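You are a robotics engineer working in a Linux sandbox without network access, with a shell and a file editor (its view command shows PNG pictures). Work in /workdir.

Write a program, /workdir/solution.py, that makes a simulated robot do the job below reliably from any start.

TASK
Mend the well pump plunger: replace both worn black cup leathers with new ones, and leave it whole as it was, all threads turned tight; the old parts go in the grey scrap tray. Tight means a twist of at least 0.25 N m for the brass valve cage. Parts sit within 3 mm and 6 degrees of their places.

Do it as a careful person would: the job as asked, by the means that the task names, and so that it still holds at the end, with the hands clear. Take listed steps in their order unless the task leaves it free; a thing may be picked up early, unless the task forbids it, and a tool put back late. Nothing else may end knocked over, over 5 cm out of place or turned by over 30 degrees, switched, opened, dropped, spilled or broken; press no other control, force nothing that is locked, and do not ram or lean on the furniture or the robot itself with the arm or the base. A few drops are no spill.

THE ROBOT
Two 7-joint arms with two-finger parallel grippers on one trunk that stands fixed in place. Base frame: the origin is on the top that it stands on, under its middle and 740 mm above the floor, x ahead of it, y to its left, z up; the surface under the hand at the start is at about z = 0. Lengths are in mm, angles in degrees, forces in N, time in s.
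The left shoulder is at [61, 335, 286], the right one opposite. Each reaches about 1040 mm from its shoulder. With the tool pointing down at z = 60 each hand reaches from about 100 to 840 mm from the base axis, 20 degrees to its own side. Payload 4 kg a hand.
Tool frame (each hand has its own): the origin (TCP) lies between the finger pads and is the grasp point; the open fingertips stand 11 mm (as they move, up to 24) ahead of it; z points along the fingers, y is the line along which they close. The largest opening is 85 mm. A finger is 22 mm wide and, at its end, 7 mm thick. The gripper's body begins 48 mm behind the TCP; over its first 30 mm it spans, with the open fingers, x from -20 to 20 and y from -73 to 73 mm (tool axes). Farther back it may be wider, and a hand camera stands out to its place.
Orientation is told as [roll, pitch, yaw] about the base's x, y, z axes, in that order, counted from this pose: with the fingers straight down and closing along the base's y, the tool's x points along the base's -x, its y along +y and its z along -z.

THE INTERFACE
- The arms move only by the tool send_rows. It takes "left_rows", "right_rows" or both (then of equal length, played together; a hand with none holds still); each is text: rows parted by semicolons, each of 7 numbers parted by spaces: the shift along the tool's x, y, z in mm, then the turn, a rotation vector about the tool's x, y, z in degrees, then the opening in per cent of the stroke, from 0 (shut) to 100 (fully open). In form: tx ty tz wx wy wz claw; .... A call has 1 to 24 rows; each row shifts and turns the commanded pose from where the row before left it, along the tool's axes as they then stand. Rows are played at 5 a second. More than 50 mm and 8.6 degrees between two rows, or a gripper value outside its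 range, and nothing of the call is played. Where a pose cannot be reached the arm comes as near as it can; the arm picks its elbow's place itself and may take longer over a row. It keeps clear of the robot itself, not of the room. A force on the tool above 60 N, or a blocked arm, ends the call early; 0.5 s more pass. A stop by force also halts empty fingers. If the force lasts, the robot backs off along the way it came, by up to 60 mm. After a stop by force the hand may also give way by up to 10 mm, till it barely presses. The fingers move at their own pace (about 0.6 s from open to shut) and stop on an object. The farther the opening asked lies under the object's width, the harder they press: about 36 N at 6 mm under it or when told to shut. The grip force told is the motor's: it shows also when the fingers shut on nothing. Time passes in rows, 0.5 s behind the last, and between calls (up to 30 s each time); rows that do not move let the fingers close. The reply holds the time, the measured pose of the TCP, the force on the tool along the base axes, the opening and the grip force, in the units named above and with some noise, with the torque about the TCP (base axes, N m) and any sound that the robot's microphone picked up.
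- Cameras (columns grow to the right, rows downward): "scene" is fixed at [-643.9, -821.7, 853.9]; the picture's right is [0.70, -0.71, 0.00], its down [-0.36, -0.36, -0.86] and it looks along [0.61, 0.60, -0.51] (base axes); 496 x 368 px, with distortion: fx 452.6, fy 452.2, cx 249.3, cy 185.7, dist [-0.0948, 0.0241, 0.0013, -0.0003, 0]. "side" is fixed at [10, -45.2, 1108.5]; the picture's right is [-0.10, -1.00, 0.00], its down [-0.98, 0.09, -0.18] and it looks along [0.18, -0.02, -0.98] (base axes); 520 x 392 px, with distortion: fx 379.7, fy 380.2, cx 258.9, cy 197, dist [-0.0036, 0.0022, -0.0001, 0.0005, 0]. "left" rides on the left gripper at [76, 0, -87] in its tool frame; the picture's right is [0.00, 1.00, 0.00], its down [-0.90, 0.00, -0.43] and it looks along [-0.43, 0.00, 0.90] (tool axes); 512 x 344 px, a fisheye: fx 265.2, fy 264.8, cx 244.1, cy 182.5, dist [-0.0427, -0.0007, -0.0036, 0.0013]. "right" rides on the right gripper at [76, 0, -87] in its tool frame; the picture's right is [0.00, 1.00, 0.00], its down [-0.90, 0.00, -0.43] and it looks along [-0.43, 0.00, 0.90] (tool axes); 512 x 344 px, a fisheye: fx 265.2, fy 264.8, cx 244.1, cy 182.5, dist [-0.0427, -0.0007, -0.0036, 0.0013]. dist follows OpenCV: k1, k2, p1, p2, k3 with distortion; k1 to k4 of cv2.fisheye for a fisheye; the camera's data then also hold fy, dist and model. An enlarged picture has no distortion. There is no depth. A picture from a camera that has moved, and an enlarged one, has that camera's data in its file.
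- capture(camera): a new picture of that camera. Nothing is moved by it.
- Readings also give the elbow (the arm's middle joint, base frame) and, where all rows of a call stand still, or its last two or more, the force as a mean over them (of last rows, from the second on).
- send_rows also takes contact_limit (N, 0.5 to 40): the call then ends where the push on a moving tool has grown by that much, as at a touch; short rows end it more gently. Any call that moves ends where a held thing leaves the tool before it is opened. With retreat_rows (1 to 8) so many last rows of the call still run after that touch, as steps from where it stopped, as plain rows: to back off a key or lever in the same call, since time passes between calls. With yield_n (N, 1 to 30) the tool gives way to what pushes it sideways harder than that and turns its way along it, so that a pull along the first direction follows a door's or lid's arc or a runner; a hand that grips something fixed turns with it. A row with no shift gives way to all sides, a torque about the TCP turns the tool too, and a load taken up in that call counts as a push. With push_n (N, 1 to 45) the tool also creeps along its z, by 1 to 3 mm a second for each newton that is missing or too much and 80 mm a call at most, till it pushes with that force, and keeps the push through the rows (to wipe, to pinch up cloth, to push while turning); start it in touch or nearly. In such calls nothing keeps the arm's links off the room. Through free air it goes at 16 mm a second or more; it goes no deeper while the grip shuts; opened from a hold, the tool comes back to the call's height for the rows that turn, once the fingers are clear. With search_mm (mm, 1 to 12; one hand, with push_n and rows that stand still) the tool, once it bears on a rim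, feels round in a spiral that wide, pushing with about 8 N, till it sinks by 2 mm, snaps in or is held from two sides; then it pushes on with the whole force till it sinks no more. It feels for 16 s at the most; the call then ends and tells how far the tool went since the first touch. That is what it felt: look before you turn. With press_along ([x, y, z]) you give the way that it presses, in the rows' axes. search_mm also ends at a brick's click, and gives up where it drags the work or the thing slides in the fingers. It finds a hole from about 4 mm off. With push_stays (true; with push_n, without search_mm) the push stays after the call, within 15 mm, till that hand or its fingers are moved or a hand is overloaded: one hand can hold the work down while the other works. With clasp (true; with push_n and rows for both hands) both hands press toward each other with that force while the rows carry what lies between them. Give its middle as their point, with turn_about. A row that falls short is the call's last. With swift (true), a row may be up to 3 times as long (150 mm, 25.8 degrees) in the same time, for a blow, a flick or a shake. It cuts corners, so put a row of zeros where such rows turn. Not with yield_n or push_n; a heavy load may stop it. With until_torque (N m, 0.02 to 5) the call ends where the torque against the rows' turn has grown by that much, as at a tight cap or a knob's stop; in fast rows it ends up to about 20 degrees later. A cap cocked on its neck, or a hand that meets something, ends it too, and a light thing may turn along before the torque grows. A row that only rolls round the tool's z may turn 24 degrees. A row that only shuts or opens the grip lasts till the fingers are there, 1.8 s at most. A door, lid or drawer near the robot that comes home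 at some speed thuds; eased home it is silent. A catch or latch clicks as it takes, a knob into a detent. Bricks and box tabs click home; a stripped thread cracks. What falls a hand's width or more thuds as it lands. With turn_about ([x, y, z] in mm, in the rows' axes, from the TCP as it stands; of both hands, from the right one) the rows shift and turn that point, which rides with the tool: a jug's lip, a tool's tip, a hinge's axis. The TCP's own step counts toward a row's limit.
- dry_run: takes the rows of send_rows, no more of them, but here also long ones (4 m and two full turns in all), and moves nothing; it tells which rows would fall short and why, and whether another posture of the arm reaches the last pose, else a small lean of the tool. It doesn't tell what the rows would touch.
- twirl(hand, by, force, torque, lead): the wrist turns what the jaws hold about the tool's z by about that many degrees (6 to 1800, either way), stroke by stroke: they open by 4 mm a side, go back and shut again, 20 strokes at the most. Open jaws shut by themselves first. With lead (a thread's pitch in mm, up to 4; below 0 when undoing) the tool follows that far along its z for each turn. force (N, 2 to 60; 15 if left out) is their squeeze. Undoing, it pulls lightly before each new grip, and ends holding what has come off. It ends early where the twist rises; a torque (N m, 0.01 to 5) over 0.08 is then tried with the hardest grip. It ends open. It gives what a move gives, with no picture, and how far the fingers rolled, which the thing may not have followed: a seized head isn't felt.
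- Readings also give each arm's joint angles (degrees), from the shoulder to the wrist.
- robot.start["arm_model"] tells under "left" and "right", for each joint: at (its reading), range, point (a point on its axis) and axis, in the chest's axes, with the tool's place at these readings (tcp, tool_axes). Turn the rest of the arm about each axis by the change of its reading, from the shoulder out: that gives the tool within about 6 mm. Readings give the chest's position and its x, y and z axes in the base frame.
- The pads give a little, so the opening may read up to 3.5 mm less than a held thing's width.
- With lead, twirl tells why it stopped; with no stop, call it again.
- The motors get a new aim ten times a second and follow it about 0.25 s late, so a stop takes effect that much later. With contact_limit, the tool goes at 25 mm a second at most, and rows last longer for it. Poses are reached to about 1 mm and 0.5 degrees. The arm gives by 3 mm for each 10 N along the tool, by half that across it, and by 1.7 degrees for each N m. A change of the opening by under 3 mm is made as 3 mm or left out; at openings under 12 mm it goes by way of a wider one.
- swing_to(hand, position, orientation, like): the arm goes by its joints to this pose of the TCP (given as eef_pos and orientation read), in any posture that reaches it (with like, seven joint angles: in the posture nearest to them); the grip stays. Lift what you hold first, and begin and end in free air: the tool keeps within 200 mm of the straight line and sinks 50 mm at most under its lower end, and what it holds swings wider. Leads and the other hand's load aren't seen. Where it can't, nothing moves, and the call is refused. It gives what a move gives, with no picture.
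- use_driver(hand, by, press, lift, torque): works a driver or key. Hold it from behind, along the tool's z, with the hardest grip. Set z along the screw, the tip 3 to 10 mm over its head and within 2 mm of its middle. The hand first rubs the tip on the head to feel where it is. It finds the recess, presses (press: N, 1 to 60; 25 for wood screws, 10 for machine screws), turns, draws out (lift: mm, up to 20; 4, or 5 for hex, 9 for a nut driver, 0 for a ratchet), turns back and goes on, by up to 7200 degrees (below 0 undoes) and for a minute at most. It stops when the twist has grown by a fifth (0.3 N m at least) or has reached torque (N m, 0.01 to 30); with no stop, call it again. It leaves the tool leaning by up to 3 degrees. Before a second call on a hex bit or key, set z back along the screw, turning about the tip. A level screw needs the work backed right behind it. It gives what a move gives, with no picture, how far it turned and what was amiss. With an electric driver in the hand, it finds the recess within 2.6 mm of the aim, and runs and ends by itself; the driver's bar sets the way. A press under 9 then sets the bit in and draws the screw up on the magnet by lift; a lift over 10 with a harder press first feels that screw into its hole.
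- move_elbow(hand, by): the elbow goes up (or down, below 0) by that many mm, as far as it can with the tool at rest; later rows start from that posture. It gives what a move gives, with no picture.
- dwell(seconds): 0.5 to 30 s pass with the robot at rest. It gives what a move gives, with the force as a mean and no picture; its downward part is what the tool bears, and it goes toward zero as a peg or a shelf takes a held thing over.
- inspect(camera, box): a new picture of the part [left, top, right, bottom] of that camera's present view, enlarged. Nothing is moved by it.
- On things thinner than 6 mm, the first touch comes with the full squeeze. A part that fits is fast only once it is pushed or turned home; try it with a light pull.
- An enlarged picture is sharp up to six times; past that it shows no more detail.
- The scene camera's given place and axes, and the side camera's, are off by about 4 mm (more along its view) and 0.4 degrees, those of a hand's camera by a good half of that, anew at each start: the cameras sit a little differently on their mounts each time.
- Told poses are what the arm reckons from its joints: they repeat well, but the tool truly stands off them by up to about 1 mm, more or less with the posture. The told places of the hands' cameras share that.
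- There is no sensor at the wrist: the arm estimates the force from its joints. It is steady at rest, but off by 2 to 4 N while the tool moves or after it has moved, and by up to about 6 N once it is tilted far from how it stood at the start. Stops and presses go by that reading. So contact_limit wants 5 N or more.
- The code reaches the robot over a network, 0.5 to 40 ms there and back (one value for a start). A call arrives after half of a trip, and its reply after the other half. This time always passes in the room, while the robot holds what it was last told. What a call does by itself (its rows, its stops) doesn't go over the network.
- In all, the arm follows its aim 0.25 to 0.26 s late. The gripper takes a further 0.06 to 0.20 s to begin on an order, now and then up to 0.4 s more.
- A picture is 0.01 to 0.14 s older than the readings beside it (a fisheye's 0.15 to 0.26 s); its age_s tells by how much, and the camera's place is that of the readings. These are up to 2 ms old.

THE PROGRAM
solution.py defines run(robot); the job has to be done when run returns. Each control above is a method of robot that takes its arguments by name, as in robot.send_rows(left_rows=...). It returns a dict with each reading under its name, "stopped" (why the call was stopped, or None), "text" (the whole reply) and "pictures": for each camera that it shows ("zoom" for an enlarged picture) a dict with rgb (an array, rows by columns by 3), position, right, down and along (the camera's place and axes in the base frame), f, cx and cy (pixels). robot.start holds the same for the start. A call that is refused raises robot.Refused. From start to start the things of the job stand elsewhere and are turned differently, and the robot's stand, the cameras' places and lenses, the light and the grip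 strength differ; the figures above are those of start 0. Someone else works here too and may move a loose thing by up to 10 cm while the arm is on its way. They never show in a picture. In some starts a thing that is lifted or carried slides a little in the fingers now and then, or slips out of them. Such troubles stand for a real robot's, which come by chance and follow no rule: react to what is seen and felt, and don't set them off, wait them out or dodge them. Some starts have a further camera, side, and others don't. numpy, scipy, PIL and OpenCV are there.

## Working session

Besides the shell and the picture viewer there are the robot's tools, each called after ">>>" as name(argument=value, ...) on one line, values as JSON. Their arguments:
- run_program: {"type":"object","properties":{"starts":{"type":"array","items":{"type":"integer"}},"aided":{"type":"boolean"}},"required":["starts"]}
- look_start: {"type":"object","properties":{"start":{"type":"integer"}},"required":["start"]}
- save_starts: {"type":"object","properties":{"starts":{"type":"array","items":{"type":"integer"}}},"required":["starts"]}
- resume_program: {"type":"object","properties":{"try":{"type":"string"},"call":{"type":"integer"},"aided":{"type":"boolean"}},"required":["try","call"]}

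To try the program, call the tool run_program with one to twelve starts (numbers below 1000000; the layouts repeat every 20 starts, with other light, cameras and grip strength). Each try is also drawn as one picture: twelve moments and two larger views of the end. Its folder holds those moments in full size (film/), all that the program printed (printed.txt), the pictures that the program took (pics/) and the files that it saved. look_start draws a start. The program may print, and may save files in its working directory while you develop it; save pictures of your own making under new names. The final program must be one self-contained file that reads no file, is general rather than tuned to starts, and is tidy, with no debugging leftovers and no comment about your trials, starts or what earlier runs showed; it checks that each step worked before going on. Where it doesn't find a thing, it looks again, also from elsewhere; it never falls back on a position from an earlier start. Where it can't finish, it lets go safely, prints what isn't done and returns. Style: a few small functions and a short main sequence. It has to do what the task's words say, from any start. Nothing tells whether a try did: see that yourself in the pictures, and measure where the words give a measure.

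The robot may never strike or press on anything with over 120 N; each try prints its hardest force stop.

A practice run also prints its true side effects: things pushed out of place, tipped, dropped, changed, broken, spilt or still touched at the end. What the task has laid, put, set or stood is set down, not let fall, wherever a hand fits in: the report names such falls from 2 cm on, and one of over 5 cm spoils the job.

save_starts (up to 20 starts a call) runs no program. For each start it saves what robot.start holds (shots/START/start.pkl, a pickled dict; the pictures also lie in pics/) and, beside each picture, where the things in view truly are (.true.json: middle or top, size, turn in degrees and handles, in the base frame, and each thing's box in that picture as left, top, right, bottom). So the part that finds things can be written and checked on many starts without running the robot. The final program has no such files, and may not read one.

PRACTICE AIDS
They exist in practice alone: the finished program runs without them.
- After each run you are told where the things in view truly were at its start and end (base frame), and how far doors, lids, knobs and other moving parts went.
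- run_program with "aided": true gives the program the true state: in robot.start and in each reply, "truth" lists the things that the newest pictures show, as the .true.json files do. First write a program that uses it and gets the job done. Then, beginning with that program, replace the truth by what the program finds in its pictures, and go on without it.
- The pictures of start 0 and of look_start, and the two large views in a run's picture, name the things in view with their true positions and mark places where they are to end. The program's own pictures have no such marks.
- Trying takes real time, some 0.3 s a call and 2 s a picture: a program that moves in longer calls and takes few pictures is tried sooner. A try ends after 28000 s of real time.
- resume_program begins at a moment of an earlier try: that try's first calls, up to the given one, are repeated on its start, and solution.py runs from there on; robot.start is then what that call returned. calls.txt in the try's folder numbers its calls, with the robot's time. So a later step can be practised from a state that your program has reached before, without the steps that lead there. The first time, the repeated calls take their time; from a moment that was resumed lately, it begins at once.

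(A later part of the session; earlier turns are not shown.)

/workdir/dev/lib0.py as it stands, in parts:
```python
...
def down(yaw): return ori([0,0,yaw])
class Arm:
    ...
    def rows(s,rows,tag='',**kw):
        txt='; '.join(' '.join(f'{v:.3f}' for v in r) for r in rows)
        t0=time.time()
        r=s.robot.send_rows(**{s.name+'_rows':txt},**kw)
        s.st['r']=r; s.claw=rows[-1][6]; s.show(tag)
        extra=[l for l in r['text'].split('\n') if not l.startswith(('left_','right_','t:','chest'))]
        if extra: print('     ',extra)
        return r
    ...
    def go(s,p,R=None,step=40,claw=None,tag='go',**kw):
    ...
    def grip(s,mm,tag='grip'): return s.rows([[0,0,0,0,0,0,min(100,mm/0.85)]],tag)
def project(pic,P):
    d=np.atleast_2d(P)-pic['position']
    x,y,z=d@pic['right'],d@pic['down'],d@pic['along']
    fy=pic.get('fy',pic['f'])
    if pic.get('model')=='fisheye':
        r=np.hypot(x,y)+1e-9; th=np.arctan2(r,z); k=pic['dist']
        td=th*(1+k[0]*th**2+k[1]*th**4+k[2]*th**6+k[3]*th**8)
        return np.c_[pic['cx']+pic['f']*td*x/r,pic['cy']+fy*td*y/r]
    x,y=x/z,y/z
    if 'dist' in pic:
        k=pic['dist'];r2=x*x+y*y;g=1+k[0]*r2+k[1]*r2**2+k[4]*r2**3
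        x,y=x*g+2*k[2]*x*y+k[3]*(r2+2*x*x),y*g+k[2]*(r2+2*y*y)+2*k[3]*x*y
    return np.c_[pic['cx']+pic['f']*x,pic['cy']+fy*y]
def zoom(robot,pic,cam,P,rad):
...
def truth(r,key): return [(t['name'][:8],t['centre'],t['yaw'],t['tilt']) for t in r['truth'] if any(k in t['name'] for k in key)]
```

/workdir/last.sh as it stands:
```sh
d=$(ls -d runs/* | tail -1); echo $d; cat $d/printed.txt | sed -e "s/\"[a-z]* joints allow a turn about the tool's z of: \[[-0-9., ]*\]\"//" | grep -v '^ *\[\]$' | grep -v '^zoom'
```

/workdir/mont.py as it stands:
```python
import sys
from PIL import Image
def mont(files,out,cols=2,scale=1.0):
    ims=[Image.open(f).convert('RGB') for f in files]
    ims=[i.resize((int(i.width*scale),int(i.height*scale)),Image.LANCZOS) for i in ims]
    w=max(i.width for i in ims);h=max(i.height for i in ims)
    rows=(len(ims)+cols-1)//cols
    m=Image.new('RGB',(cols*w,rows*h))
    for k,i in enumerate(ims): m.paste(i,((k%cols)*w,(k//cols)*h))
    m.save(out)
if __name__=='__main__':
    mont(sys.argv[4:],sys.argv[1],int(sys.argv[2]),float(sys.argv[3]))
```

View /workdir/pics/a.png

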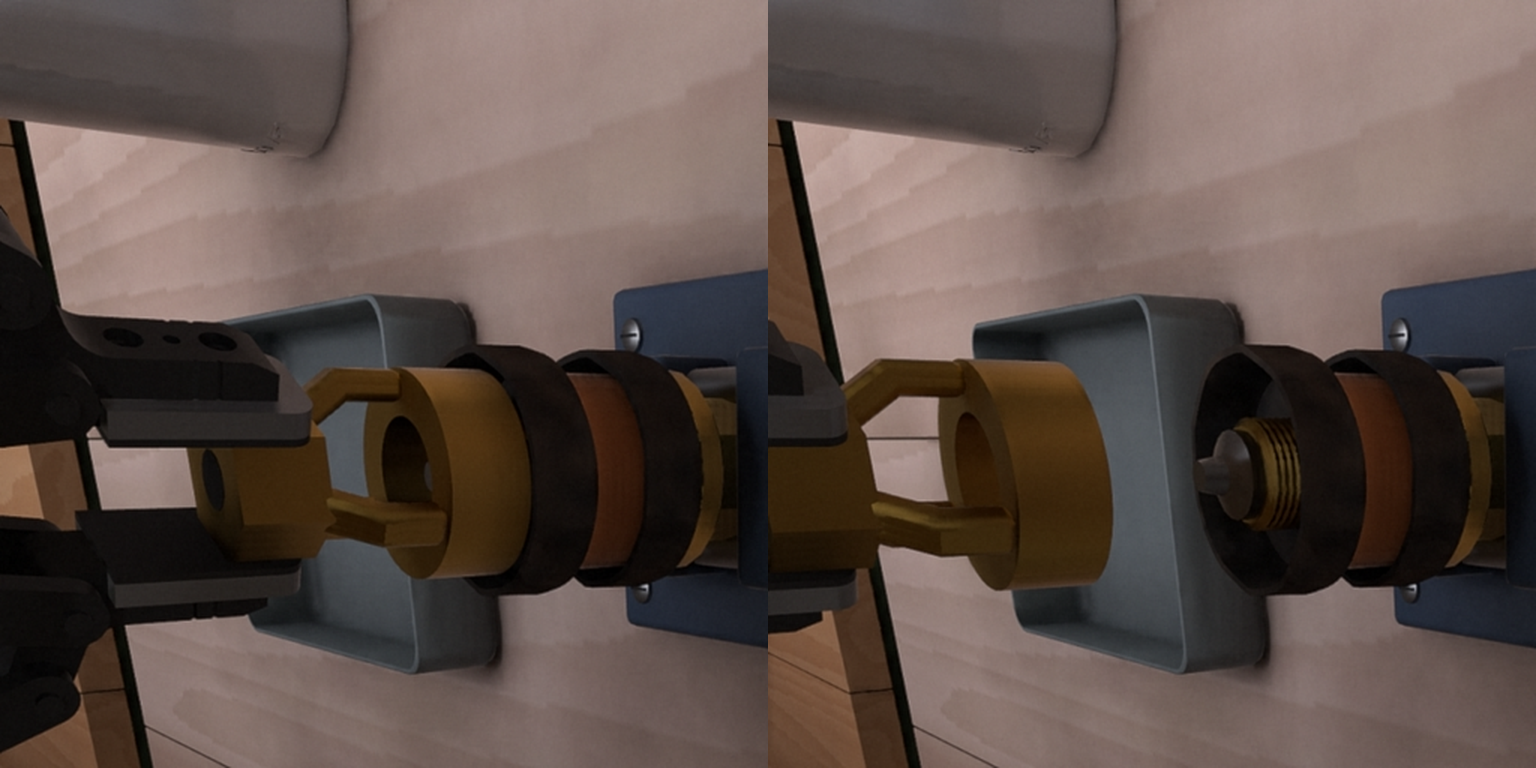

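```bash
cd /workdir; cat > dev/e4.py <<'E'
def run(robot):
    st={'r':robot.start}
    L,Rr=Arm(robot,'left',st),Arm(robot,'right',st)
    c=np.array([210.,-50.])
    K=['cage','worn','spacer']
    def side():
        pic=robot.capture(camera='left')['pictures']['left']
        zoom(robot,pic,'left',[*c,85],55)
    def own(P=None,rad=45):
        robot.dwell(seconds=0.5)
        pic=robot.capture(camera='right')['pictures']['right']
        zoom(robot,pic,'right',Rr.p-[0,0,20] if P is None else P,rad)
    def roll(deg,claw,lead=0,tag='roll',**kw):
        n=int(np.ceil(abs(deg)/24))
        return Rr.rows([[0,0,lead*deg/360/n,0,0,deg/n,claw]]*n,tag,**kw)
    def dz(d,step=3,tag='dz',**kw):
        n=int(np.ceil(abs(d)/step))
        r=Rr.rows([[0,0,-d/n,0,0,0,Rr.claw]]*n,tag,**kw); print(truth(r,K)); return r
    Rr.go([*c,152.5],down(0),claw=50)
    for i in range(4):
        roll(120,50,tag='back')
        Rr.grip(20)
        r=roll(-120,Rr.claw,1.8,'undo')
        print(truth(r,['cage']))
        if i<3: Rr.grip(42)
    dz(50,5,contact_limit=12)
    own()
    p=c+[60,-115]
    Rr.go([*p,205],down(0))
    Rr.go([*p,75],down(0))
    dz(-20,2,contact_limit=6)
    Rr.grip(60)
    Rr.go([*p,200],down(0))
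    Rr.go([*c,170],down(0))
    own([*c,90])
    side()
    Rr.go([*c,130],down(0),claw=75)
    Rr.go([*c,100],down(0),step=10)
    side()
    for w in (50,46,42): Rr.grip(w)
    side();own()
    dz(10,2,contact_limit=15)
    dz(35,5,contact_limit=15)
    side();own()
    t=np.array([220,-300.])
    Rr.go([*(t+[0,40]),145],down(0))
    Rr.go([*(t+[0,40]),40],down(0))
    dz(-20,2,contact_limit=6)
    Rr.grip(60)
    Rr.go([*(t+[0,40]),160],down(0))
    Rr.go([*c,160],down(0),claw=65)
    own([*c,76])
    Rr.go([*c,120],down(0))
    Rr.go([*c,90.5],down(0),step=10)
    side()
    Rr.grip(33)
    dz(10,2,contact_limit=15)
    dz(60,5,contact_limit=15)
    side();own()
    p=c+[-20,-115]
    Rr.go([*p,160],down(0))
    Rr.go([*p,48],down(0))
    dz(-20,2,contact_limit=6)
    Rr.grip(55)
    Rr.go([*p,160],down(0))
    Rr.go([*c,160],down(0),claw=75)
    own([*c,65])
    side()
    Rr.go([*c,120],down(0))
    Rr.go([*c,72],down(0),step=10)
    Rr.grip(42)
    dz(10,2,contact_limit=15)
    dz(70,5,contact_limit=15)
    Rr.go([*(t+[0,-40]),150],down(0))
    Rr.go([*(t+[0,-40]),40],down(0))
    dz(-20,2,contact_limit=6)
    Rr.grip(60)
    Rr.go([*(t+[0,-40]),160],down(0))
    own([*t,10],100)
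    p=c+[110,-20]
    for w in (85,60,48,40,26,5):
        Rr.go([*p,160 if w==85 else 35],down(0),claw=w/0.85)
        if w==85: Rr.go([*p,30],down(0))
        dz(-22,2,tag=f'touch{w}',contact_limit=6)
    Rr.go([*p,160],down(0),claw=70)
    Rr.go([*c,160],down(0))
    own([*c,90]); side()
E
cat dev/lib0.py dev/e4.py > solution.py
```

```text
(no output)
```

>>> resume_program(try="runs/005_start0", call=33, aided=true)

```text
start 0: the program ran to its end; ended at 305 s after 115 calls; force stops 0; side effects: well worn was dropped, not set down; picture: runs/007_start0/film.png
truly, at the start (base frame, mm): new tan cup leather middle [100.0, 64.0, 9.0], turned -162.0 degrees; bronze spacer middle [210.0, -50.0, 64.0], turned -90.0 degrees; new tan cup leather middle [396.0, 136.0, 9.0], turned 112.0 degrees; brass valve cage middle [210.0, -50.0, 109.0], turned -90.0 degrees; worn black cup leather middle [210.0, -50.0, 57.0], turned -90.0 degrees; worn black cup leather middle [210.0, -50.0, 84.0], turned -90.0 degrees; well scrap top [220.0, -300.0, 4.0], turned -90.0 degrees; pump plunger leaflet middle [561.0, 25.0, 133.0], turned -95.0 degrees; tallow crock middle [600.0, -510.0, 36.0], turned -90.0 degrees; grey scrap tray middle [220.0, -300.0, 17.0], turned -90.0 degrees; pump cylinder middle [610.0, 400.0, 135.0], turned -90.0 degrees
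truly, at the end (base frame, mm): new tan cup leather middle [100.0, 64.0, 9.0], turned -162.0 degrees; bronze spacer middle [188.0, -168.0, 12.0], turned -89.0 degrees; new tan cup leather middle [396.0, 136.0, 9.0], turned 112.0 degrees; brass valve cage middle [270.0, -164.0, 29.0], turned 30.0 degrees; worn black cup leather middle [223.0, -340.0, 13.0], turned -89.0 degrees; worn black cup leather middle [224.0, -256.0, 13.0], turned -89.0 degrees; well scrap top [220.0, -300.0, 4.0], turned -90.0 degrees; grey scrap tray middle [220.0, -300.0, 17.0], turned -90.0 degrees; pump plunger leaflet middle [561.0, 25.0, 133.0], turned -95.0 degrees; pump cylinder middle [610.0, 400.0, 135.0], turned -90.0 degrees
out the tool's z of: [360.0, -30.0]"]
touch26        t=298.4 p=[320.4, -69.5, 23.7] o=[0.0, 0.0, -0.1] F=[1.3, 1.6, 0.0] M=[-0.26, 0.18, 0.04] open=26.4 g=0.0 q=[-119.1, -38.9, -152.6, 120.9, -37.2, 28.6, 174.5] stop=stopped in row 8 (right hand): the force on the tool changed by as much as was asked; the commanded pose now lies on the row's line, as far along as the tool got
      ["right joints allow a turn about the tool's z of: [360.0, -30.0]", "stopped in row 8 (right hand): the force on the tool changed by as much as was asked; the commanded pose now lies on the row's line, as far along as the tool got"]
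[('bronze s', [188.0, -168.0, 12.0], -89.0, 0), ('brass va', [270.0, -164.0, 29.0], 30.0, 0), ('worn bla', [223.0, -340.0, 13.0], -89.0, 0), ('worn bla', [224.0, -256.0, 13.0], -89.0, 0)]
go             t=299.6 p=[319.4, -70.0, 35.3] o=[0.0, 0.0, 0.4] F=[1.3, 0.4, -0.5] M=[-0.07, 0.32, -0.11] open=4.8 g=0.0 q=[-118.0, -37.4, -151.2, 120.7, -35.6, 30.3, 173.6] stop=None
      ["right joints allow a turn about the tool's z of: [360.0, -30.0]"]
touch5         t=301.6 p=[319.6, -70.0, 24.3] o=[0.0, 0.0, 0.4] F=[1.4, 0.1, 0.9] M=[-0.06, 0.25, 0.03] open=4.8 g=0.1 q=[-119.1, -38.8, -152.7, 121.0, -37.0, 28.5, 175.0] stop=stopped in row 7 (right hand): the force on the tool changed by as much as was asked; the commanded pose now lies on the row's line, as far along as the tool got
      ["right joints allow a turn about the tool's z of: [360.0, -30.0]", "stopped in row 7 (right hand): the force on the tool changed by as much as was asked; the commanded pose now lies on the row's line, as far along as the tool got"]
[('bronze s', [188.0, -168.0, 12.0], -89.0, 0), ('brass va', [270.0, -164.0, 29.0], 30.0, 0), ('worn bla', [223.0, -340.0, 13.0], -89.0, 0), ('worn bla', [224.0, -256.0, 13.0], -89.0, 0)]
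go             t=303.0 p=[319.7, -71.2, 159.6] o=[0.3, -0.1, -0.2] F=[1.3, -0.5, -0.6] M=[0.11, 0.32, 0.05] open=59.6 g=0.1 q=[-106.6, -23.6, -137.2, 113.3, -20.8, 50.6, 160.2] stop=None
      ["right joints allow a turn about the tool's z of: [360.0, -30.0]"]
go             t=304.1 p=[209.3, -49.6, 159.9] o=[-0.3, 0.0, 0.2] F=[2.0, 0.0, 0.0] M=[0.0, 0.39, 0.0] open=59.6 g=0.0 q=[-87.7, -17.6, -137.4, 121.2, -16.1, 47.0, 140.3] stop=None
      ["right joints allow a turn about the tool's z of: [180.0, -40.0]"]
zoom right [175, 115, 312, 252] 3.54 times; it has an f, cx and cy of its own
zoom left [149, 27, 240, 118] 4.07 times; it has an f, cx and cy of its own
```

```bash
cd /workdir; bash last.sh | sed -e 's/ q=\[[^]]*\]//' | cut -c1-220; d=$(ls -d runs/* | tail -1); python3 mont.py pics/a.png 4 1 $(ls $d/pics/*zoom.png | tail -n +2)
```

```text
runs/007_start0
go             t=180.8 p=[210.2, -50.1, 152.3] o=[0.0, 0.1, 0.1] F=[1.0, 0.3, -0.4] M=[-0.09, 0.22, -0.06] open=42.5 g=0.1 stop=None
back           t=182.8 p=[210.0, -50.2, 152.5] o=[0.0, -0.2, -120.1] F=[0.9, 2.0, -0.1] M=[-0.37, 0.19, 0.02] open=42.5 g=0.0 stop=None
grip           t=184.3 p=[209.9, -50.0, 152.5] o=[0.1, -0.2, -120.2] F=[0.9, 1.9, 0.0] M=[-0.36, 0.23, 0.01] open=26.0 g=35.2 stop=None
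undo           t=186.3 p=[209.7, -50.1, 153.3] o=[0.1, -0.3, 0.2] F=[0.2, 0.1, -0.7] M=[0.14, 0.25, 0.12] open=26.0 g=35.8 stop=None
[('brass va', [210.0, -50.0, 117.0], 30.0, 0)]
grip           t=187.3 p=[209.8, -50.1, 153.3] o=[0.1, -0.3, 0.2] F=[1.4, 0.7, -1.2] M=[-0.09, 0.3, 0.05] open=42.5 g=0.0 stop=None
back           t=189.3 p=[210.1, -50.4, 153.3] o=[-0.1, -0.1, -120.2] F=[1.5, 0.7, -1.1] M=[-0.13, 0.32, 0.03] open=42.5 g=0.2 stop=None
grip           t=191.0 p=[209.8, -50.3, 153.3] o=[-0.2, -0.2, -120.2] F=[-0.5, -0.7, -0.4] M=[-0.05, 0.34, 0.06] open=26.0 g=34.8 stop=None
undo           t=193.0 p=[210.3, -50.2, 154.1] o=[0.0, -0.1, 0.2] F=[-0.9, -0.1, -0.4] M=[-0.12, -0.05, 0.08] open=26.0 g=35.0 stop=None
[('brass va', [210.0, -50.0, 117.0], 150.0, 0)]
grip           t=194.1 p=[210.3, -50.2, 154.0] o=[0.0, -0.1, 0.2] F=[0.8, 0.3, -0.8] M=[-0.15, 0.14, -0.02] open=42.5 g=0.1 stop=None
back           t=196.1 p=[209.8, -49.6, 153.8] o=[0.0, -0.1, -120.4] F=[1.8, 0.6, -0.4] M=[-0.18, 0.38, 0.08] open=42.5 g=0.0 stop=None
grip           t=197.8 p=[210.0, -50.0, 153.8] o=[0.0, 0.0, -120.0] F=[1.2, 0.2, -0.3] M=[-0.12, 0.24, -0.04] open=26.0 g=35.3 stop=None
undo           t=199.9 p=[210.2, -49.8, 154.2] o=[-0.1, -0.1, -0.1] F=[1.0, 1.0, 0.0] M=[-0.1, 0.31, -0.03] open=26.0 g=35.6 stop=None
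[('brass va', [210.0, -50.0, 118.0], -90.0, 0)]
grip           t=200.8 p=[210.0, -50.0, 154.1] o=[0.0, -0.3, 0.1] F=[0.9, 0.4, 0.2] M=[-0.08, 0.23, -0.11] open=42.5 g=0.1 stop=None
back           t=202.8 p=[209.8, -49.5, 154.3] o=[0.0, -0.1, -120.2] F=[1.2, 0.0, -0.9] M=[-0.04, 0.12, 0.03] open=42.5 g=0.0 stop=None
grip           t=204.3 p=[210.0, -50.2, 154.2] o=[0.1, -0.2, -120.1] F=[0.4, 0.4, -1.0] M=[-0.18, 0.09, -0.02] open=26.0 g=34.8 stop=None
undo           t=206.4 p=[210.5, -50.3, 154.2] o=[0.2, -0.1, 0.3] F=[0.1, 0.6, -1.4] M=[-0.06, 0.21, -0.02] open=26.0 g=35.0 stop=None
[('brass va', [210.0, -50.0, 118.0], 31.0, 0)]
dz             t=208.9 p=[210.1, -50.0, 204.8] o=[0.2, -0.1, 0.1] F=[0.5, 0.8, -3.6] M=[-0.21, 0.09, -0.15] open=26.0 g=34.7 stop=None
[('bronze s', [210.0, -50.0, 64.0], -90.0, 0), ('brass va', [210.0, -50.0, 168.0], 30.0, 0), ('worn bla', [210.0, -50.0, 57.0], -90.0, 0), ('worn bla', [210.0, -50.0, 85.0], -90.0, 0)]
go             t=211.3 p=[269.6, -166.0, 204.4] o=[-0.1, 0.2, 0.1] F=[1.1, 0.9, -2.9] M=[-0.13, 0.26, -0.04] open=26.0 g=35.2 stop=None
go             t=212.7 p=[270.4, -163.9, 75.5] o=[-0.1, 0.0, 0.0] F=[0.8, 0.8, -3.1] M=[-0.08, 0.22, -0.05] open=26.0 g=35.0 stop=None
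dz             t=214.6 p=[270.5, -163.9, 65.4] o=[-0.1, 0.1, 0.0] F=[1.3, 0.3, -2.0] M=[-0.16, 0.33, 0.01] open=26.0 g=35.4 stop=stopped in row 7 (right hand): the force on the tool changed by as much as was asked; the c
      [, "stopped in row 7 (right hand): the force on the tool changed by as much as was asked; the commanded pose now lies on the row's line, as far along as the tool got"]
[('bronze s', [210.0, -50.0, 64.0], -90.0, 0), ('brass va', [270.0, -164.0, 29.0], 30.0, 0), ('worn bla', [210.0, -50.0, 57.0], -90.0, 0), ('worn bla', [210.0, -50.0, 85.0], -90.0, 0)]
grip           t=215.7 p=[270.5, -163.8, 65.4] o=[-0.1, 0.1, 0.0] F=[1.0, 0.4, -0.4] M=[-0.16, 0.25, 0.04] open=60.5 g=0.0 stop=None
go             t=217.1 p=[269.5, -165.9, 199.4] o=[0.2, -0.3, -0.5] F=[-0.4, 1.1, -1.3] M=[-0.26, 0.04, -0.04] open=60.5 g=0.1 stop=None
go             t=218.4 p=[208.9, -49.9, 169.6] o=[-0.5, -0.1, 0.3] F=[0.5, -0.9, -0.6] M=[0.06, 0.13, -0.03] open=60.5 g=0.0 stop=None
go             t=220.8 p=[209.9, -49.9, 130.6] o=[0.1, 0.2, -0.1] F=[0.5, -0.4, 0.1] M=[0.06, 0.13, 0.1] open=64.5 g=0.1 stop=None
go             t=222.1 p=[209.9, -49.4, 99.6] o=[0.1, 0.3, -0.1] F=[1.6, -0.4, 0.7] M=[0.09, 0.24, -0.02] open=64.5 g=0.0 stop=None
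grip           t=223.3 p=[210.3, -49.8, 99.7] o=[0.5, -0.1, -0.1] F=[0.4, -0.3, 0.2] M=[-0.02, 0.09, 0.01] open=50.8 g=1.3 stop=None
grip           t=225.2 p=[210.3, -49.8, 99.9] o=[0.4, -0.1, -0.1] F=[0.6, -0.3, 0.2] M=[-0.01, 0.07, 0.01] open=50.8 g=21.0 stop=None
grip           t=226.4 p=[210.3, -49.8, 99.9] o=[0.4, -0.1, -0.1] F=[0.3, -0.4, 0.2] M=[0.0, 0.06, 0.01] open=50.8 g=35.0 stop=None
dz             t=229.1 p=[210.2, -49.7, 109.2] o=[0.5, -0.1, -0.1] F=[0.0, 0.2, -1.8] M=[-0.07, 0.17, -0.05] open=50.8 g=34.9 stop=None
[('bronze s', [210.0, -50.0, 64.0], -90.0, 0), ('brass va', [270.0, -164.0, 29.0], 30.0, 0), ('worn bla', [210.0, -50.0, 57.0], -90.0, 0), ('worn bla', [210.0, -49.0, 94.0], -90.0, 0)]
dz             t=231.0 p=[210.3, -49.8, 144.7] o=[0.5, -0.1, -0.2] F=[1.4, 1.3, -0.5] M=[-0.26, 0.16, -0.02] open=50.8 g=35.2 stop=None
[('bronze s', [210.0, -50.0, 64.0], -90.0, 0), ('brass va', [270.0, -164.0, 29.0], 30.0, 0), ('worn bla', [210.0, -50.0, 57.0], -90.0, 0), ('worn bla', [211.0, -50.0, 129.0], -90.0, 0)]
go             t=234.2 p=[220.3, -260.0, 146.0] o=[-0.3, 0.0, 0.0] F=[0.9, 1.1, 0.1] M=[-0.12, 0.21, 0.0] open=50.8 g=35.1 stop=None
go             t=235.0 p=[221.7, -259.6, 128.7] o=[-0.3, 0.2, -0.1] F=[-0.1, 0.5, -0.7] M=[-0.18, 0.09, 0.06] open=50.8 g=34.6 stop=None
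      ['right hand out of reach, approached as far as the arm can: row 1 (row 1: joint 4 at its end (1 is at the shoulder); short by 19.0 mm and 0.0 degrees)', ]
dz             t=236.3 p=[223.9, -259.0, 124.5] o=[-0.4, 0.4, 0.4] F=[1.1, -0.3, 0.3] M=[-0.13, 0.27, -0.05] open=50.8 g=35.0 stop=None
      ['right hand out of reach, approached as far as the arm can: row 4 (row 4: joint 4 at its end (1 is at the shoulder); short by 4.0 mm and 0.0 degrees)', ]
[('bronze s', [210.0, -50.0, 64.0], -90.0, 0), ('brass va', [270.0, -164.0, 29.0], 30.0, 0), ('worn bla', [210.0, -50.0, 57.0], -90.0, 0), ('worn bla', [224.0, -259.0, 109.0], -89.0, 1)]
grip           t=237.2 p=[223.8, -259.1, 124.5] o=[-0.4, 0.4, 0.4] F=[1.0, -0.5, 0.4] M=[-0.11, 0.26, -0.05] open=60.1 g=0.0 stop=None
      [, 'heard: thud']
go             t=238.1 p=[219.2, -259.7, 160.0] o=[-0.1, 0.1, 0.0] F=[0.7, 0.5, -0.8] M=[-0.13, 0.12, 0.04] open=60.1 g=0.1 stop=None
go             t=240.1 p=[211.3, -49.3, 160.3] o=[-0.2, 0.0, 0.0] F=[0.4, 0.3, 0.8] M=[-0.11, 0.1, -0.04] open=56.1 g=0.0 stop=None
go             t=242.2 p=[209.5, -49.9, 120.3] o=[0.3, 0.2, -0.1] F=[-0.3, 0.5, 1.0] M=[-0.13, 0.06, 0.02] open=56.1 g=0.0 stop=None
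go             t=243.3 p=[210.3, -50.6, 90.3] o=[-0.1, -0.2, -0.2] F=[0.7, 0.6, 0.3] M=[-0.14, 0.21, 0.06] open=56.1 g=0.0 stop=None
grip           t=245.0 p=[210.3, -50.6, 90.1] o=[0.0, -0.2, -0.2] F=[0.5, 0.6, 0.2] M=[-0.2, 0.19, 0.07] open=40.7 g=35.7 stop=None
dz             t=246.5 p=[210.5, -50.0, 100.8] o=[0.0, -0.2, -0.2] F=[0.4, 0.8, -2.6] M=[-0.24, 0.03, 0.03] open=40.7 g=35.7 stop=None
[('bronze s', [210.0, -50.0, 75.0], -90.0, 0), ('brass va', [270.0, -164.0, 29.0], 30.0, 0), ('worn bla', [210.0, -50.0, 57.0], -90.0, 0), ('worn bla', [224.0, -256.0, 13.0], -89.0, 0)]
dz             t=249.5 p=[210.2, -50.2, 160.5] o=[0.0, -0.2, -0.2] F=[0.2, 0.2, -2.4] M=[-0.08, 0.07, 0.02] open=40.7 g=35.7 stop=None
[('bronze s', [210.0, -50.0, 134.0], -90.0, 0), ('brass va', [270.0, -164.0, 29.0], 30.0, 0), ('worn bla', [210.0, -50.0, 57.0], -90.0, 0), ('worn bla', [224.0, -256.0, 13.0], -89.0, 0)]
go             t=251.8 p=[190.3, -165.0, 159.6] o=[0.0, 0.1, -0.1] F=[1.5, 1.1, -2.7] M=[-0.29, 0.26, 0.0] open=40.7 g=35.7 stop=None
go             t=254.5 p=[191.4, -163.9, 74.1] o=[-0.3, 0.2, 0.2] F=[0.9, 0.2, -1.0] M=[-0.07, 0.19, -0.03] open=40.7 g=34.9 stop=None
      ['right hand out of reach, approached as far as the arm can: row 3 (row 3: joint 4 at its end (1 is at the shoulder); short by 26.0 mm and 0.0 degrees)', ]
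dz             t=256.2 p=[192.7, -162.3, 64.6] o=[-0.7, 0.6, 0.2] F=[0.8, -0.2, -0.9] M=[-0.02, 0.22, 0.04] open=40.7 g=35.6 stop=None
      ['right hand out of reach, approached as far as the arm can: row 6 (row 6: joint 4 at its end (1 is at the shoulder); short by 3.0 mm and 0.0 degrees)', ]
[('bronze s', [192.0, -163.0, 38.0], -90.0, 1), ('brass va', [270.0, -164.0, 29.0], 30.0, 0), ('worn bla', [210.0, -50.0, 57.0], -90.0, 0), ('worn bla', [224.0, -256.0, 13.0], -89.0, 0)]
grip           t=257.2 p=[192.7, -162.3, 64.6] o=[-0.7, 0.6, 0.2] F=[0.3, -0.2, 0.6] M=[-0.03, 0.17, 0.0] open=55.2 g=0.1 stop=None
go             t=258.3 p=[189.5, -165.4, 160.3] o=[0.1, -0.1, 0.2] F=[0.9, 0.1, -1.0] M=[-0.08, 0.23, -0.03] open=55.2 g=0.1 stop=None
go             t=259.4 p=[210.3, -49.8, 159.6] o=[-0.3, 0.1, -0.3] F=[1.2, -1.5, -0.3] M=[0.13, 0.15, 0.04] open=64.5 g=0.1 stop=None
go             t=261.3 p=[210.2, -50.0, 120.2] o=[0.0, -0.1, 0.2] F=[0.5, -0.1, -0.6] M=[-0.1, 0.15, 0.03] open=64.5 g=0.1 stop=None
go             t=262.9 p=[209.8, -50.3, 71.7] o=[0.0, -0.1, 0.2] F=[1.0, 0.4, -0.3] M=[-0.2, 0.21, 0.1] open=64.5 g=0.1 stop=None
grip           t=264.3 p=[209.7, -50.2, 72.4] o=[0.0, -0.1, -0.3] F=[1.6, 0.6, -0.4] M=[-0.17, 0.33, 0.04] open=50.8 g=35.8 stop=None
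dz             t=265.8 p=[210.2, -49.8, 82.3] o=[0.1, 0.0, -0.3] F=[0.2, -0.5, -2.3] M=[0.04, 0.01, -0.07] open=50.8 g=35.8 stop=None
[('bronze s', [188.0, -168.0, 12.0], -89.0, 0), ('brass va', [270.0, -164.0, 29.0], 30.0, 0), ('worn bla', [210.0, -50.0, 67.0], -90.0, 0), ('worn bla', [224.0, -256.0, 13.0], -89.0, 0)]
dz             t=269.2 p=[209.9, -50.0, 152.3] o=[0.0, -0.1, -0.3] F=[0.8, -0.1, -1.2] M=[-0.05, 0.17, -0.03] open=50.8 g=35.1 stop=None
[('bronze s', [188.0, -168.0, 12.0], -89.0, 0), ('brass va', [270.0, -164.0, 29.0], 30.0, 0), ('worn bla', [210.0, -50.0, 137.0], -90.0, 0), ('worn bla', [224.0, -256.0, 13.0], -89.0, 0)]
go             t=271.8 p=[220.8, -339.5, 148.4] o=[0.2, 0.1, 0.2] F=[0.8, 1.8, -0.6] M=[-0.33, 0.17, 0.01] open=50.8 g=35.0 stop=None
go             t=272.5 p=[220.8, -339.4, 148.4] o=[0.2, 0.2, 0.3] F=[0.8, 1.5, -0.6] M=[-0.29, 0.16, 0.02] open=50.8 g=35.3 stop=None
      ['right hand out of reach, approached as far as the arm can: row 1 (row 1: joint 4 at its end (1 is at the shoulder); short by 36.0 mm and 0.0 degrees)', ]
dz             t=274.2 p=[222.2, -339.6, 144.0] o=[0.2, 0.5, 0.4] F=[0.1, 1.1, 0.5] M=[-0.27, 0.07, -0.01] open=50.8 g=35.6 stop=None
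      ['right hand out of reach, approached as far as the arm can: row 4 (row 4: joint 4 at its end (1 is at the shoulder); short by 4.0 mm and 0.0 degrees)', ]
[('bronze s', [188.0, -168.0, 12.0], -89.0, 0), ('brass va', [270.0, -164.0, 29.0], 30.0, 0), ('worn bla', [223.0, -340.0, 129.0], -89.0, 1), ('worn bla', [224.0, -256.0, 13.0], -89.0, 0)]
grip           t=275.2 p=[222.2, -339.6, 143.9] o=[0.3, 0.5, 0.4] F=[0.1, 1.1, 0.5] M=[-0.26, 0.07, -0.01] open=60.1 g=0.0 stop=None
      [, 'heard: thud']
go             t=277.0 p=[221.1, -340.2, 159.8] o=[0.2, -0.2, -0.2] F=[-0.2, 0.5, -2.0] M=[-0.1, 0.09, -0.08] open=60.1 g=0.1 stop=None
go             t=280.4 p=[319.2, -69.5, 159.3] o=[-0.3, 0.2, -0.2] F=[-0.3, -0.5, -0.8] M=[0.05, -0.03, 0.0] open=85.1 g=0.0 stop=None
go             t=281.7 p=[319.7, -70.0, 29.5] o=[-0.2, 0.0, 0.3] F=[1.1, 0.5, -0.2] M=[-0.16, 0.2, 0.01] open=85.1 g=0.0 stop=None
touch85        t=284.7 p=[320.3, -70.3, 11.0] o=[0.0, 0.0, 0.4] F=[0.8, -1.0, 1.2] M=[0.06, 0.13, 0.1] open=85.1 g=0.1 stop=stopped in row 11 (right hand): the force on the tool changed by as much as was asked; the comma
      [, "stopped in row 11 (right hand): the force on the tool changed by as much as was asked; the commanded pose now lies on the row's line, as far along as the tool got"]
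[('bronze s', [188.0, -168.0, 12.0], -89.0, 0), ('brass va', [270.0, -164.0, 29.0], 30.0, 0), ('worn bla', [223.0, -340.0, 13.0], -89.0, 0), ('worn bla', [224.0, -256.0, 13.0], -89.0, 0)]
go             t=285.4 p=[320.0, -70.5, 35.1] o=[0.1, -0.1, -0.1] F=[1.5, -0.2, -0.5] M=[0.0, 0.3, -0.04] open=60.5 g=0.1 stop=None
touch60        t=288.1 p=[320.1, -69.9, 19.0] o=[0.0, 0.0, -0.1] F=[1.6, -0.1, 0.5] M=[-0.11, 0.23, 0.01] open=60.5 g=0.0 stop=stopped in row 11 (right hand): the force on the tool changed by as much as was asked; the co
      [, "stopped in row 11 (right hand): the force on the tool changed by as much as was asked; the commanded pose now lies on the row's line, as far along as the tool got"]
[('bronze s', [188.0, -168.0, 12.0], -89.0, 0), ('brass va', [270.0, -164.0, 29.0], 30.0, 0), ('worn bla', [223.0, -340.0, 13.0], -89.0, 0), ('worn bla', [224.0, -256.0, 13.0], -89.0, 0)]
go             t=289.3 p=[319.6, -70.6, 34.6] o=[0.0, 0.0, -0.1] F=[1.1, 0.0, -1.0] M=[-0.13, 0.2, -0.07] open=48.4 g=0.1 stop=None
touch48        t=291.7 p=[320.0, -70.0, 21.3] o=[0.0, 0.0, -0.1] F=[0.3, 0.0, -0.1] M=[-0.04, 0.09, 0.01] open=48.4 g=0.1 stop=stopped in row 9 (right hand): the force on the tool changed by as much as was asked; the com
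      [, "stopped in row 9 (right hand): the force on the tool changed by as much as was asked; the commanded pose now lies on the row's line, as far along as the tool got"]
[('bronze s', [188.0, -168.0, 12.0], -89.0, 0), ('brass va', [270.0, -164.0, 29.0], 30.0, 0), ('worn bla', [223.0, -340.0, 13.0], -89.0, 0), ('worn bla', [224.0, -256.0, 13.0], -89.0, 0)]
go             t=292.9 p=[320.3, -70.3, 34.8] o=[0.0, 0.0, -0.1] F=[0.7, -0.6, -1.5] M=[0.05, 0.22, -0.02] open=40.5 g=0.2 stop=None
touch40        t=295.1 p=[319.9, -70.5, 22.5] o=[0.0, 0.0, -0.1] F=[0.7, 0.6, 1.0] M=[-0.2, 0.12, 0.04] open=40.5 g=0.0 stop=stopped in row 8 (right hand): the force on the tool changed by as much as was asked; the comma
      [, "stopped in row 8 (right hand): the force on the tool changed by as much as was asked; the commanded pose now lies on the row's line, as far along as the tool got"]
[('bronze s', [188.0, -168.0, 12.0], -89.0, 0), ('brass va', [270.0, -164.0, 29.0], 30.0, 0), ('worn bla', [223.0, -340.0, 13.0], -89.0, 0), ('worn bla', [224.0, -256.0, 13.0], -89.0, 0)]
go             t=296.3 p=[319.5, -69.4, 34.4] o=[0.0, 0.0, -0.1] F=[1.5, -0.2, -0.9] M=[0.03, 0.23, -0.04] open=26.4 g=0.1 stop=None
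touch26        t=298.4 p=[320.4, -69.5, 23.7] o=[0.0, 0.0, -0.1] F=[1.3, 1.6, 0.0] M=[-0.26, 0.18, 0.04] open=26.4 g=0.0 stop=stopped in row 8 (right hand): the force on the tool changed by as much as was asked; the comm
      [, "stopped in row 8 (right hand): the force on the tool changed by as much as was asked; the commanded pose now lies on the row's line, as far along as the tool got"]
[('bronze s', [188.0, -168.0, 12.0], -89.0, 0), ('brass va', [270.0, -164.0, 29.0], 30.0, 0), ('worn bla', [223.0, -340.0, 13.0], -89.0, 0), ('worn bla', [224.0, -256.0, 13.0], -89.0, 0)]
go             t=299.6 p=[319.4, -70.0, 35.3] o=[0.0, 0.0, 0.4] F=[1.3, 0.4, -0.5] M=[-0.07, 0.32, -0.11] open=4.8 g=0.0 stop=None
touch5         t=301.6 p=[319.6, -70.0, 24.3] o=[0.0, 0.0, 0.4] F=[1.4, 0.1, 0.9] M=[-0.06, 0.25, 0.03] open=4.8 g=0.1 stop=stopped in row 7 (right hand): the force on the tool changed by as much as was asked; the comman
      [, "stopped in row 7 (right hand): the force on the tool changed by as much as was asked; the commanded pose now lies on the row's line, as far along as the tool got"]
[('bronze s', [188.0, -168.0, 12.0], -89.0, 0), ('brass va', [270.0, -164.0, 29.0], 30.0, 0), ('worn bla', [223.0, -340.0, 13.0], -89.0, 0), ('worn bla', [224.0, -256.0, 13.0], -89.0, 0)]
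go             t=303.0 p=[319.7, -71.2, 159.6] o=[0.3, -0.1, -0.2] F=[1.3, -0.5, -0.6] M=[0.11, 0.32, 0.05] open=59.6 g=0.1 stop=None
go             t=304.1 p=[209.3, -49.6, 159.9] o=[-0.3, 0.0, 0.2] F=[2.0, 0.0, 0.0] M=[0.0, 0.39, 0.0] open=59.6 g=0.0 stop=None
```

View /workdir/pics/a.png

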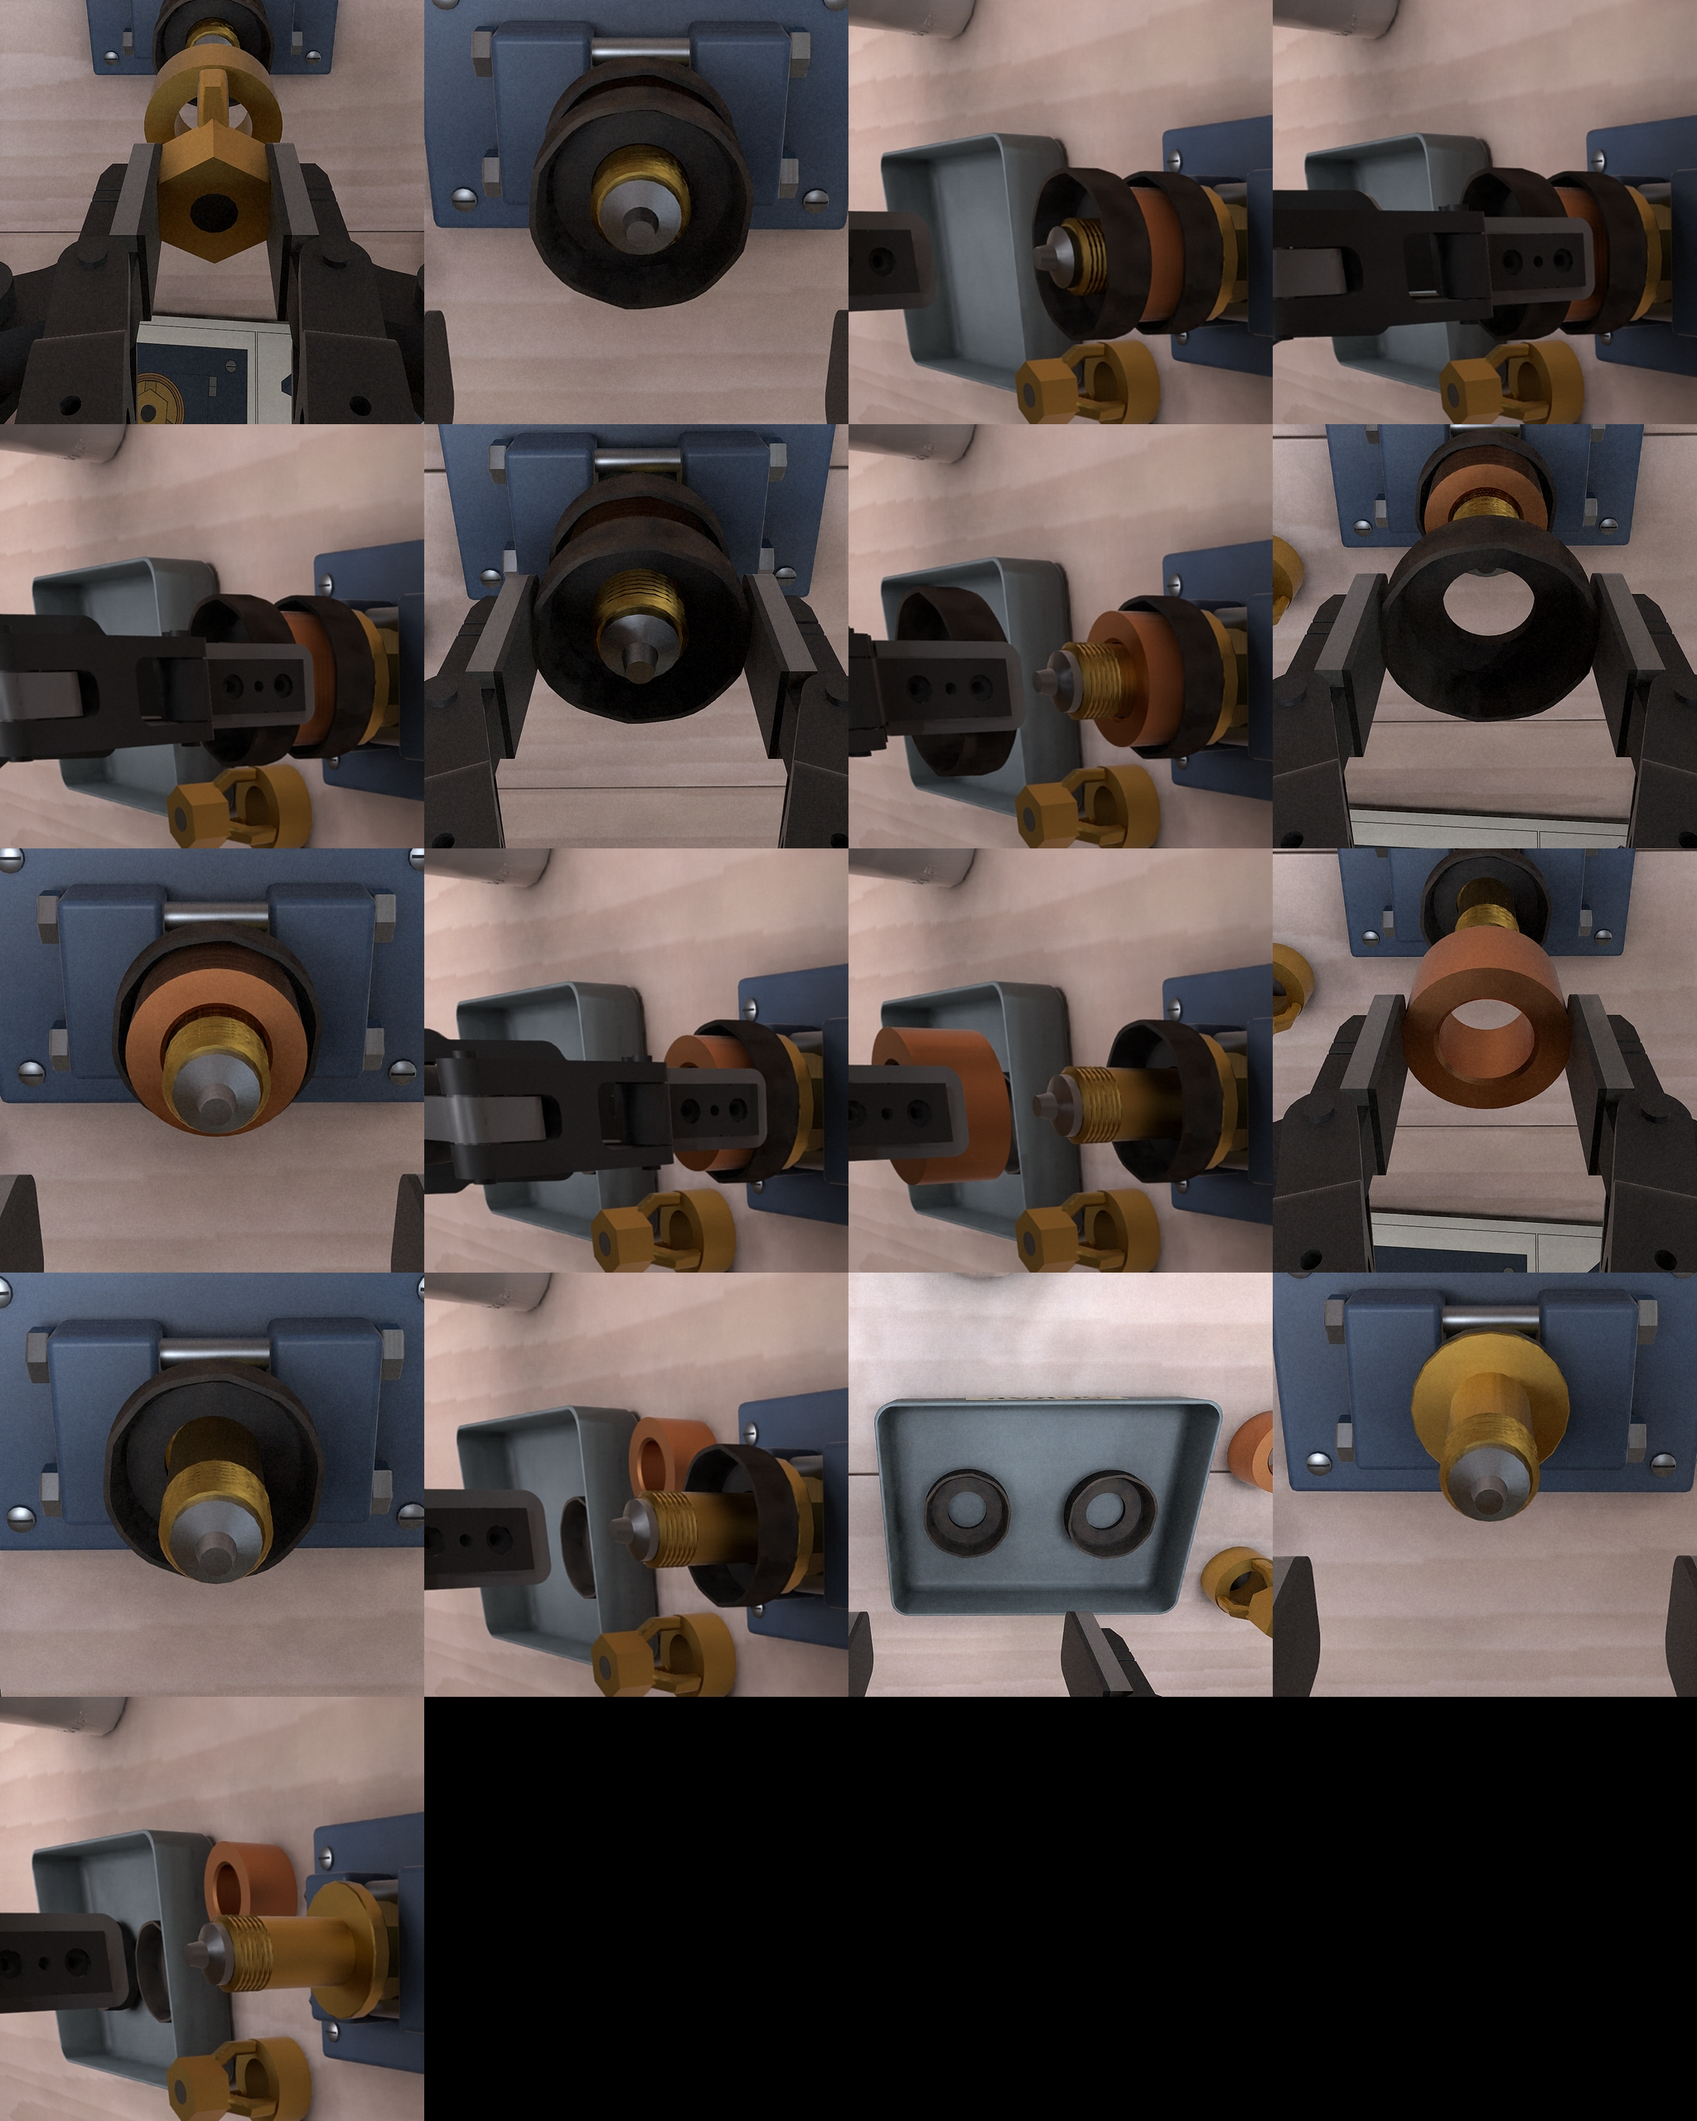

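```bash
cd /workdir; cat > dev/off.py <<'E'
import sys,json,numpy as np,cv2
sys.path.insert(0,'/workdir/dev')
from lib0 import *
from PIL import Image
def load(f):
    f=f.replace('.png','').replace('.json','')
    d=json.load(open(f+'.json'))
    d={k:(np.array(v) if isinstance(v,list) else v) for k,v in d.items()}
    d['rgb']=np.array(Image.open(f+'.png').convert('RGB')); return d
def ray(pic,uv):
    uv=np.atleast_2d(uv).astype(float)
    x=(uv[:,0]-pic['cx'])/pic['f']; y=(uv[:,1]-pic['cy'])/pic['f']
    return x[:,None]*pic['right']+y[:,None]*pic['down']+pic['along']
def hit(pic,uv,z):
    d=ray(pic,uv); return pic['position']+d*((z-pic['position'][2])/d[:,2])[:,None]
def rect(pic,c,z,half,res):
    g=np.arange(-half,half+1e-6,res); X,Y=np.meshgrid(c[0]-g,c[1]-g,indexing='ij')
    uv=project(pic,np.c_[X.ravel(),Y.ravel(),np.full(X.size,z)]).astype(np.float32).reshape(*X.shape,2)
    return cv2.remap(pic['rgb'],uv[...,0],uv[...,1],cv2.INTER_LINEAR)
def draw(pic,circles,scale=2,gamma=0.7):
    im=cv2.resize((255*(pic['rgb']/255.)**gamma).astype(np.uint8),None,fx=scale,fy=scale,interpolation=cv2.INTER_CUBIC)
    a=np.linspace(0,2*np.pi,48,endpoint=False)
    for (x,y,z,r) in circles:
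        uv=(project(pic,np.c_[x+r*np.cos(a),y+r*np.sin(a),np.full(len(a),z)])+0.5)*scale-0.5
        for p in uv: cv2.circle(im,(int(round(p[0]*16)),int(round(p[1]*16))),16,(0,255,0),-1,cv2.LINE_AA,4)
    return im
E
python3 - <<'E'
import sys; sys.path.insert(0,'dev')
from off import *
import glob
for f in sorted(glob.glob('runs/004_start0/pics/*zoom.png')):
    p=load(f); im=p['rgb'].astype(float)
    m=((im[...,0]-im[...,2]<15)&(im.sum(2)<220)).astype(np.uint8)
    n,l,s,c=cv2.connectedComponentsWithStats(cv2.morphologyEx(m,cv2.MORPH_OPEN,np.ones((3,3))))
    k=l[310,268]
    v,u=np.nonzero(l==k); P=hit(p,np.c_[u,v],138)
    print(f,P.mean(0).round(2), 2*np.sqrt(2)*np.sqrt(((P-P.mean(0))**2).sum(1).mean()), p['position'])
print(sorted(glob.glob('runs/007_start0/pics/*zoom.png')))
E
```

```text
runs/004_start0/pics/006_zoom.png [206.7  -48.39 138.  ] 10.369983197607796 [133.6 -50.  287.3]
runs/004_start0/pics/009_zoom.png [207.05 -52.15 138.  ] 10.328441506921227 [ 157.5 -104.5  286.9]
runs/004_start0/pics/012_zoom.png [209.23 -53.59 138.  ] 10.310063264296586 [ 210.5 -125.9  286.8]
runs/004_start0/pics/016_zoom.png [211.85 -53.09 138.  ] 10.169053068541732 [ 262.4 -103.9  287.6]
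runs/004_start0/pics/019_zoom.png [211.41 -52.79 138.  ] 10.22456628178263 [268.6 -94.1 286.3]
runs/004_start0/pics/022_zoom.png [211.74 -52.77 138.  ] 10.293342786586374 [268.1 -94.3 286.5]
runs/004_start0/pics/025_zoom.png [211.84 -52.8  138.  ] 10.26476111427262 [267.2 -93.8 286.8]
['runs/007_start0/pics/041_zoom.png', 'runs/007_start0/pics/063_zoom.png', 'runs/007_start0/pics/073_zoom.png', 'runs/007_start0/pics/075_zoom.png', 'runs/007_start0/pics/079_zoom.png', 'runs/007_start0/pics/085_zoom.png', 'runs/007_start0/pics/088_zoom.png', 'runs/007_start0/pics/092_zoom.png', 'runs/007_start0/pics/095_zoom.png', 'runs/007_start0/pics/105_zoom.png', 'runs/007_start0/pics/109_zoom.png', 'runs/007_start0/pics/115_zoom.png', 'runs/007_start0/pics/118_zoom.png', 'runs/007_start0/pics/127_zoom.png', 'runs/007_start0/pics/129_zoom.png', 'runs/007_start0/pics/144_zoom.png', 'runs/007_start0/pics/163_zoom.png', 'runs/007_start0/pics/165_zoom.png']
```

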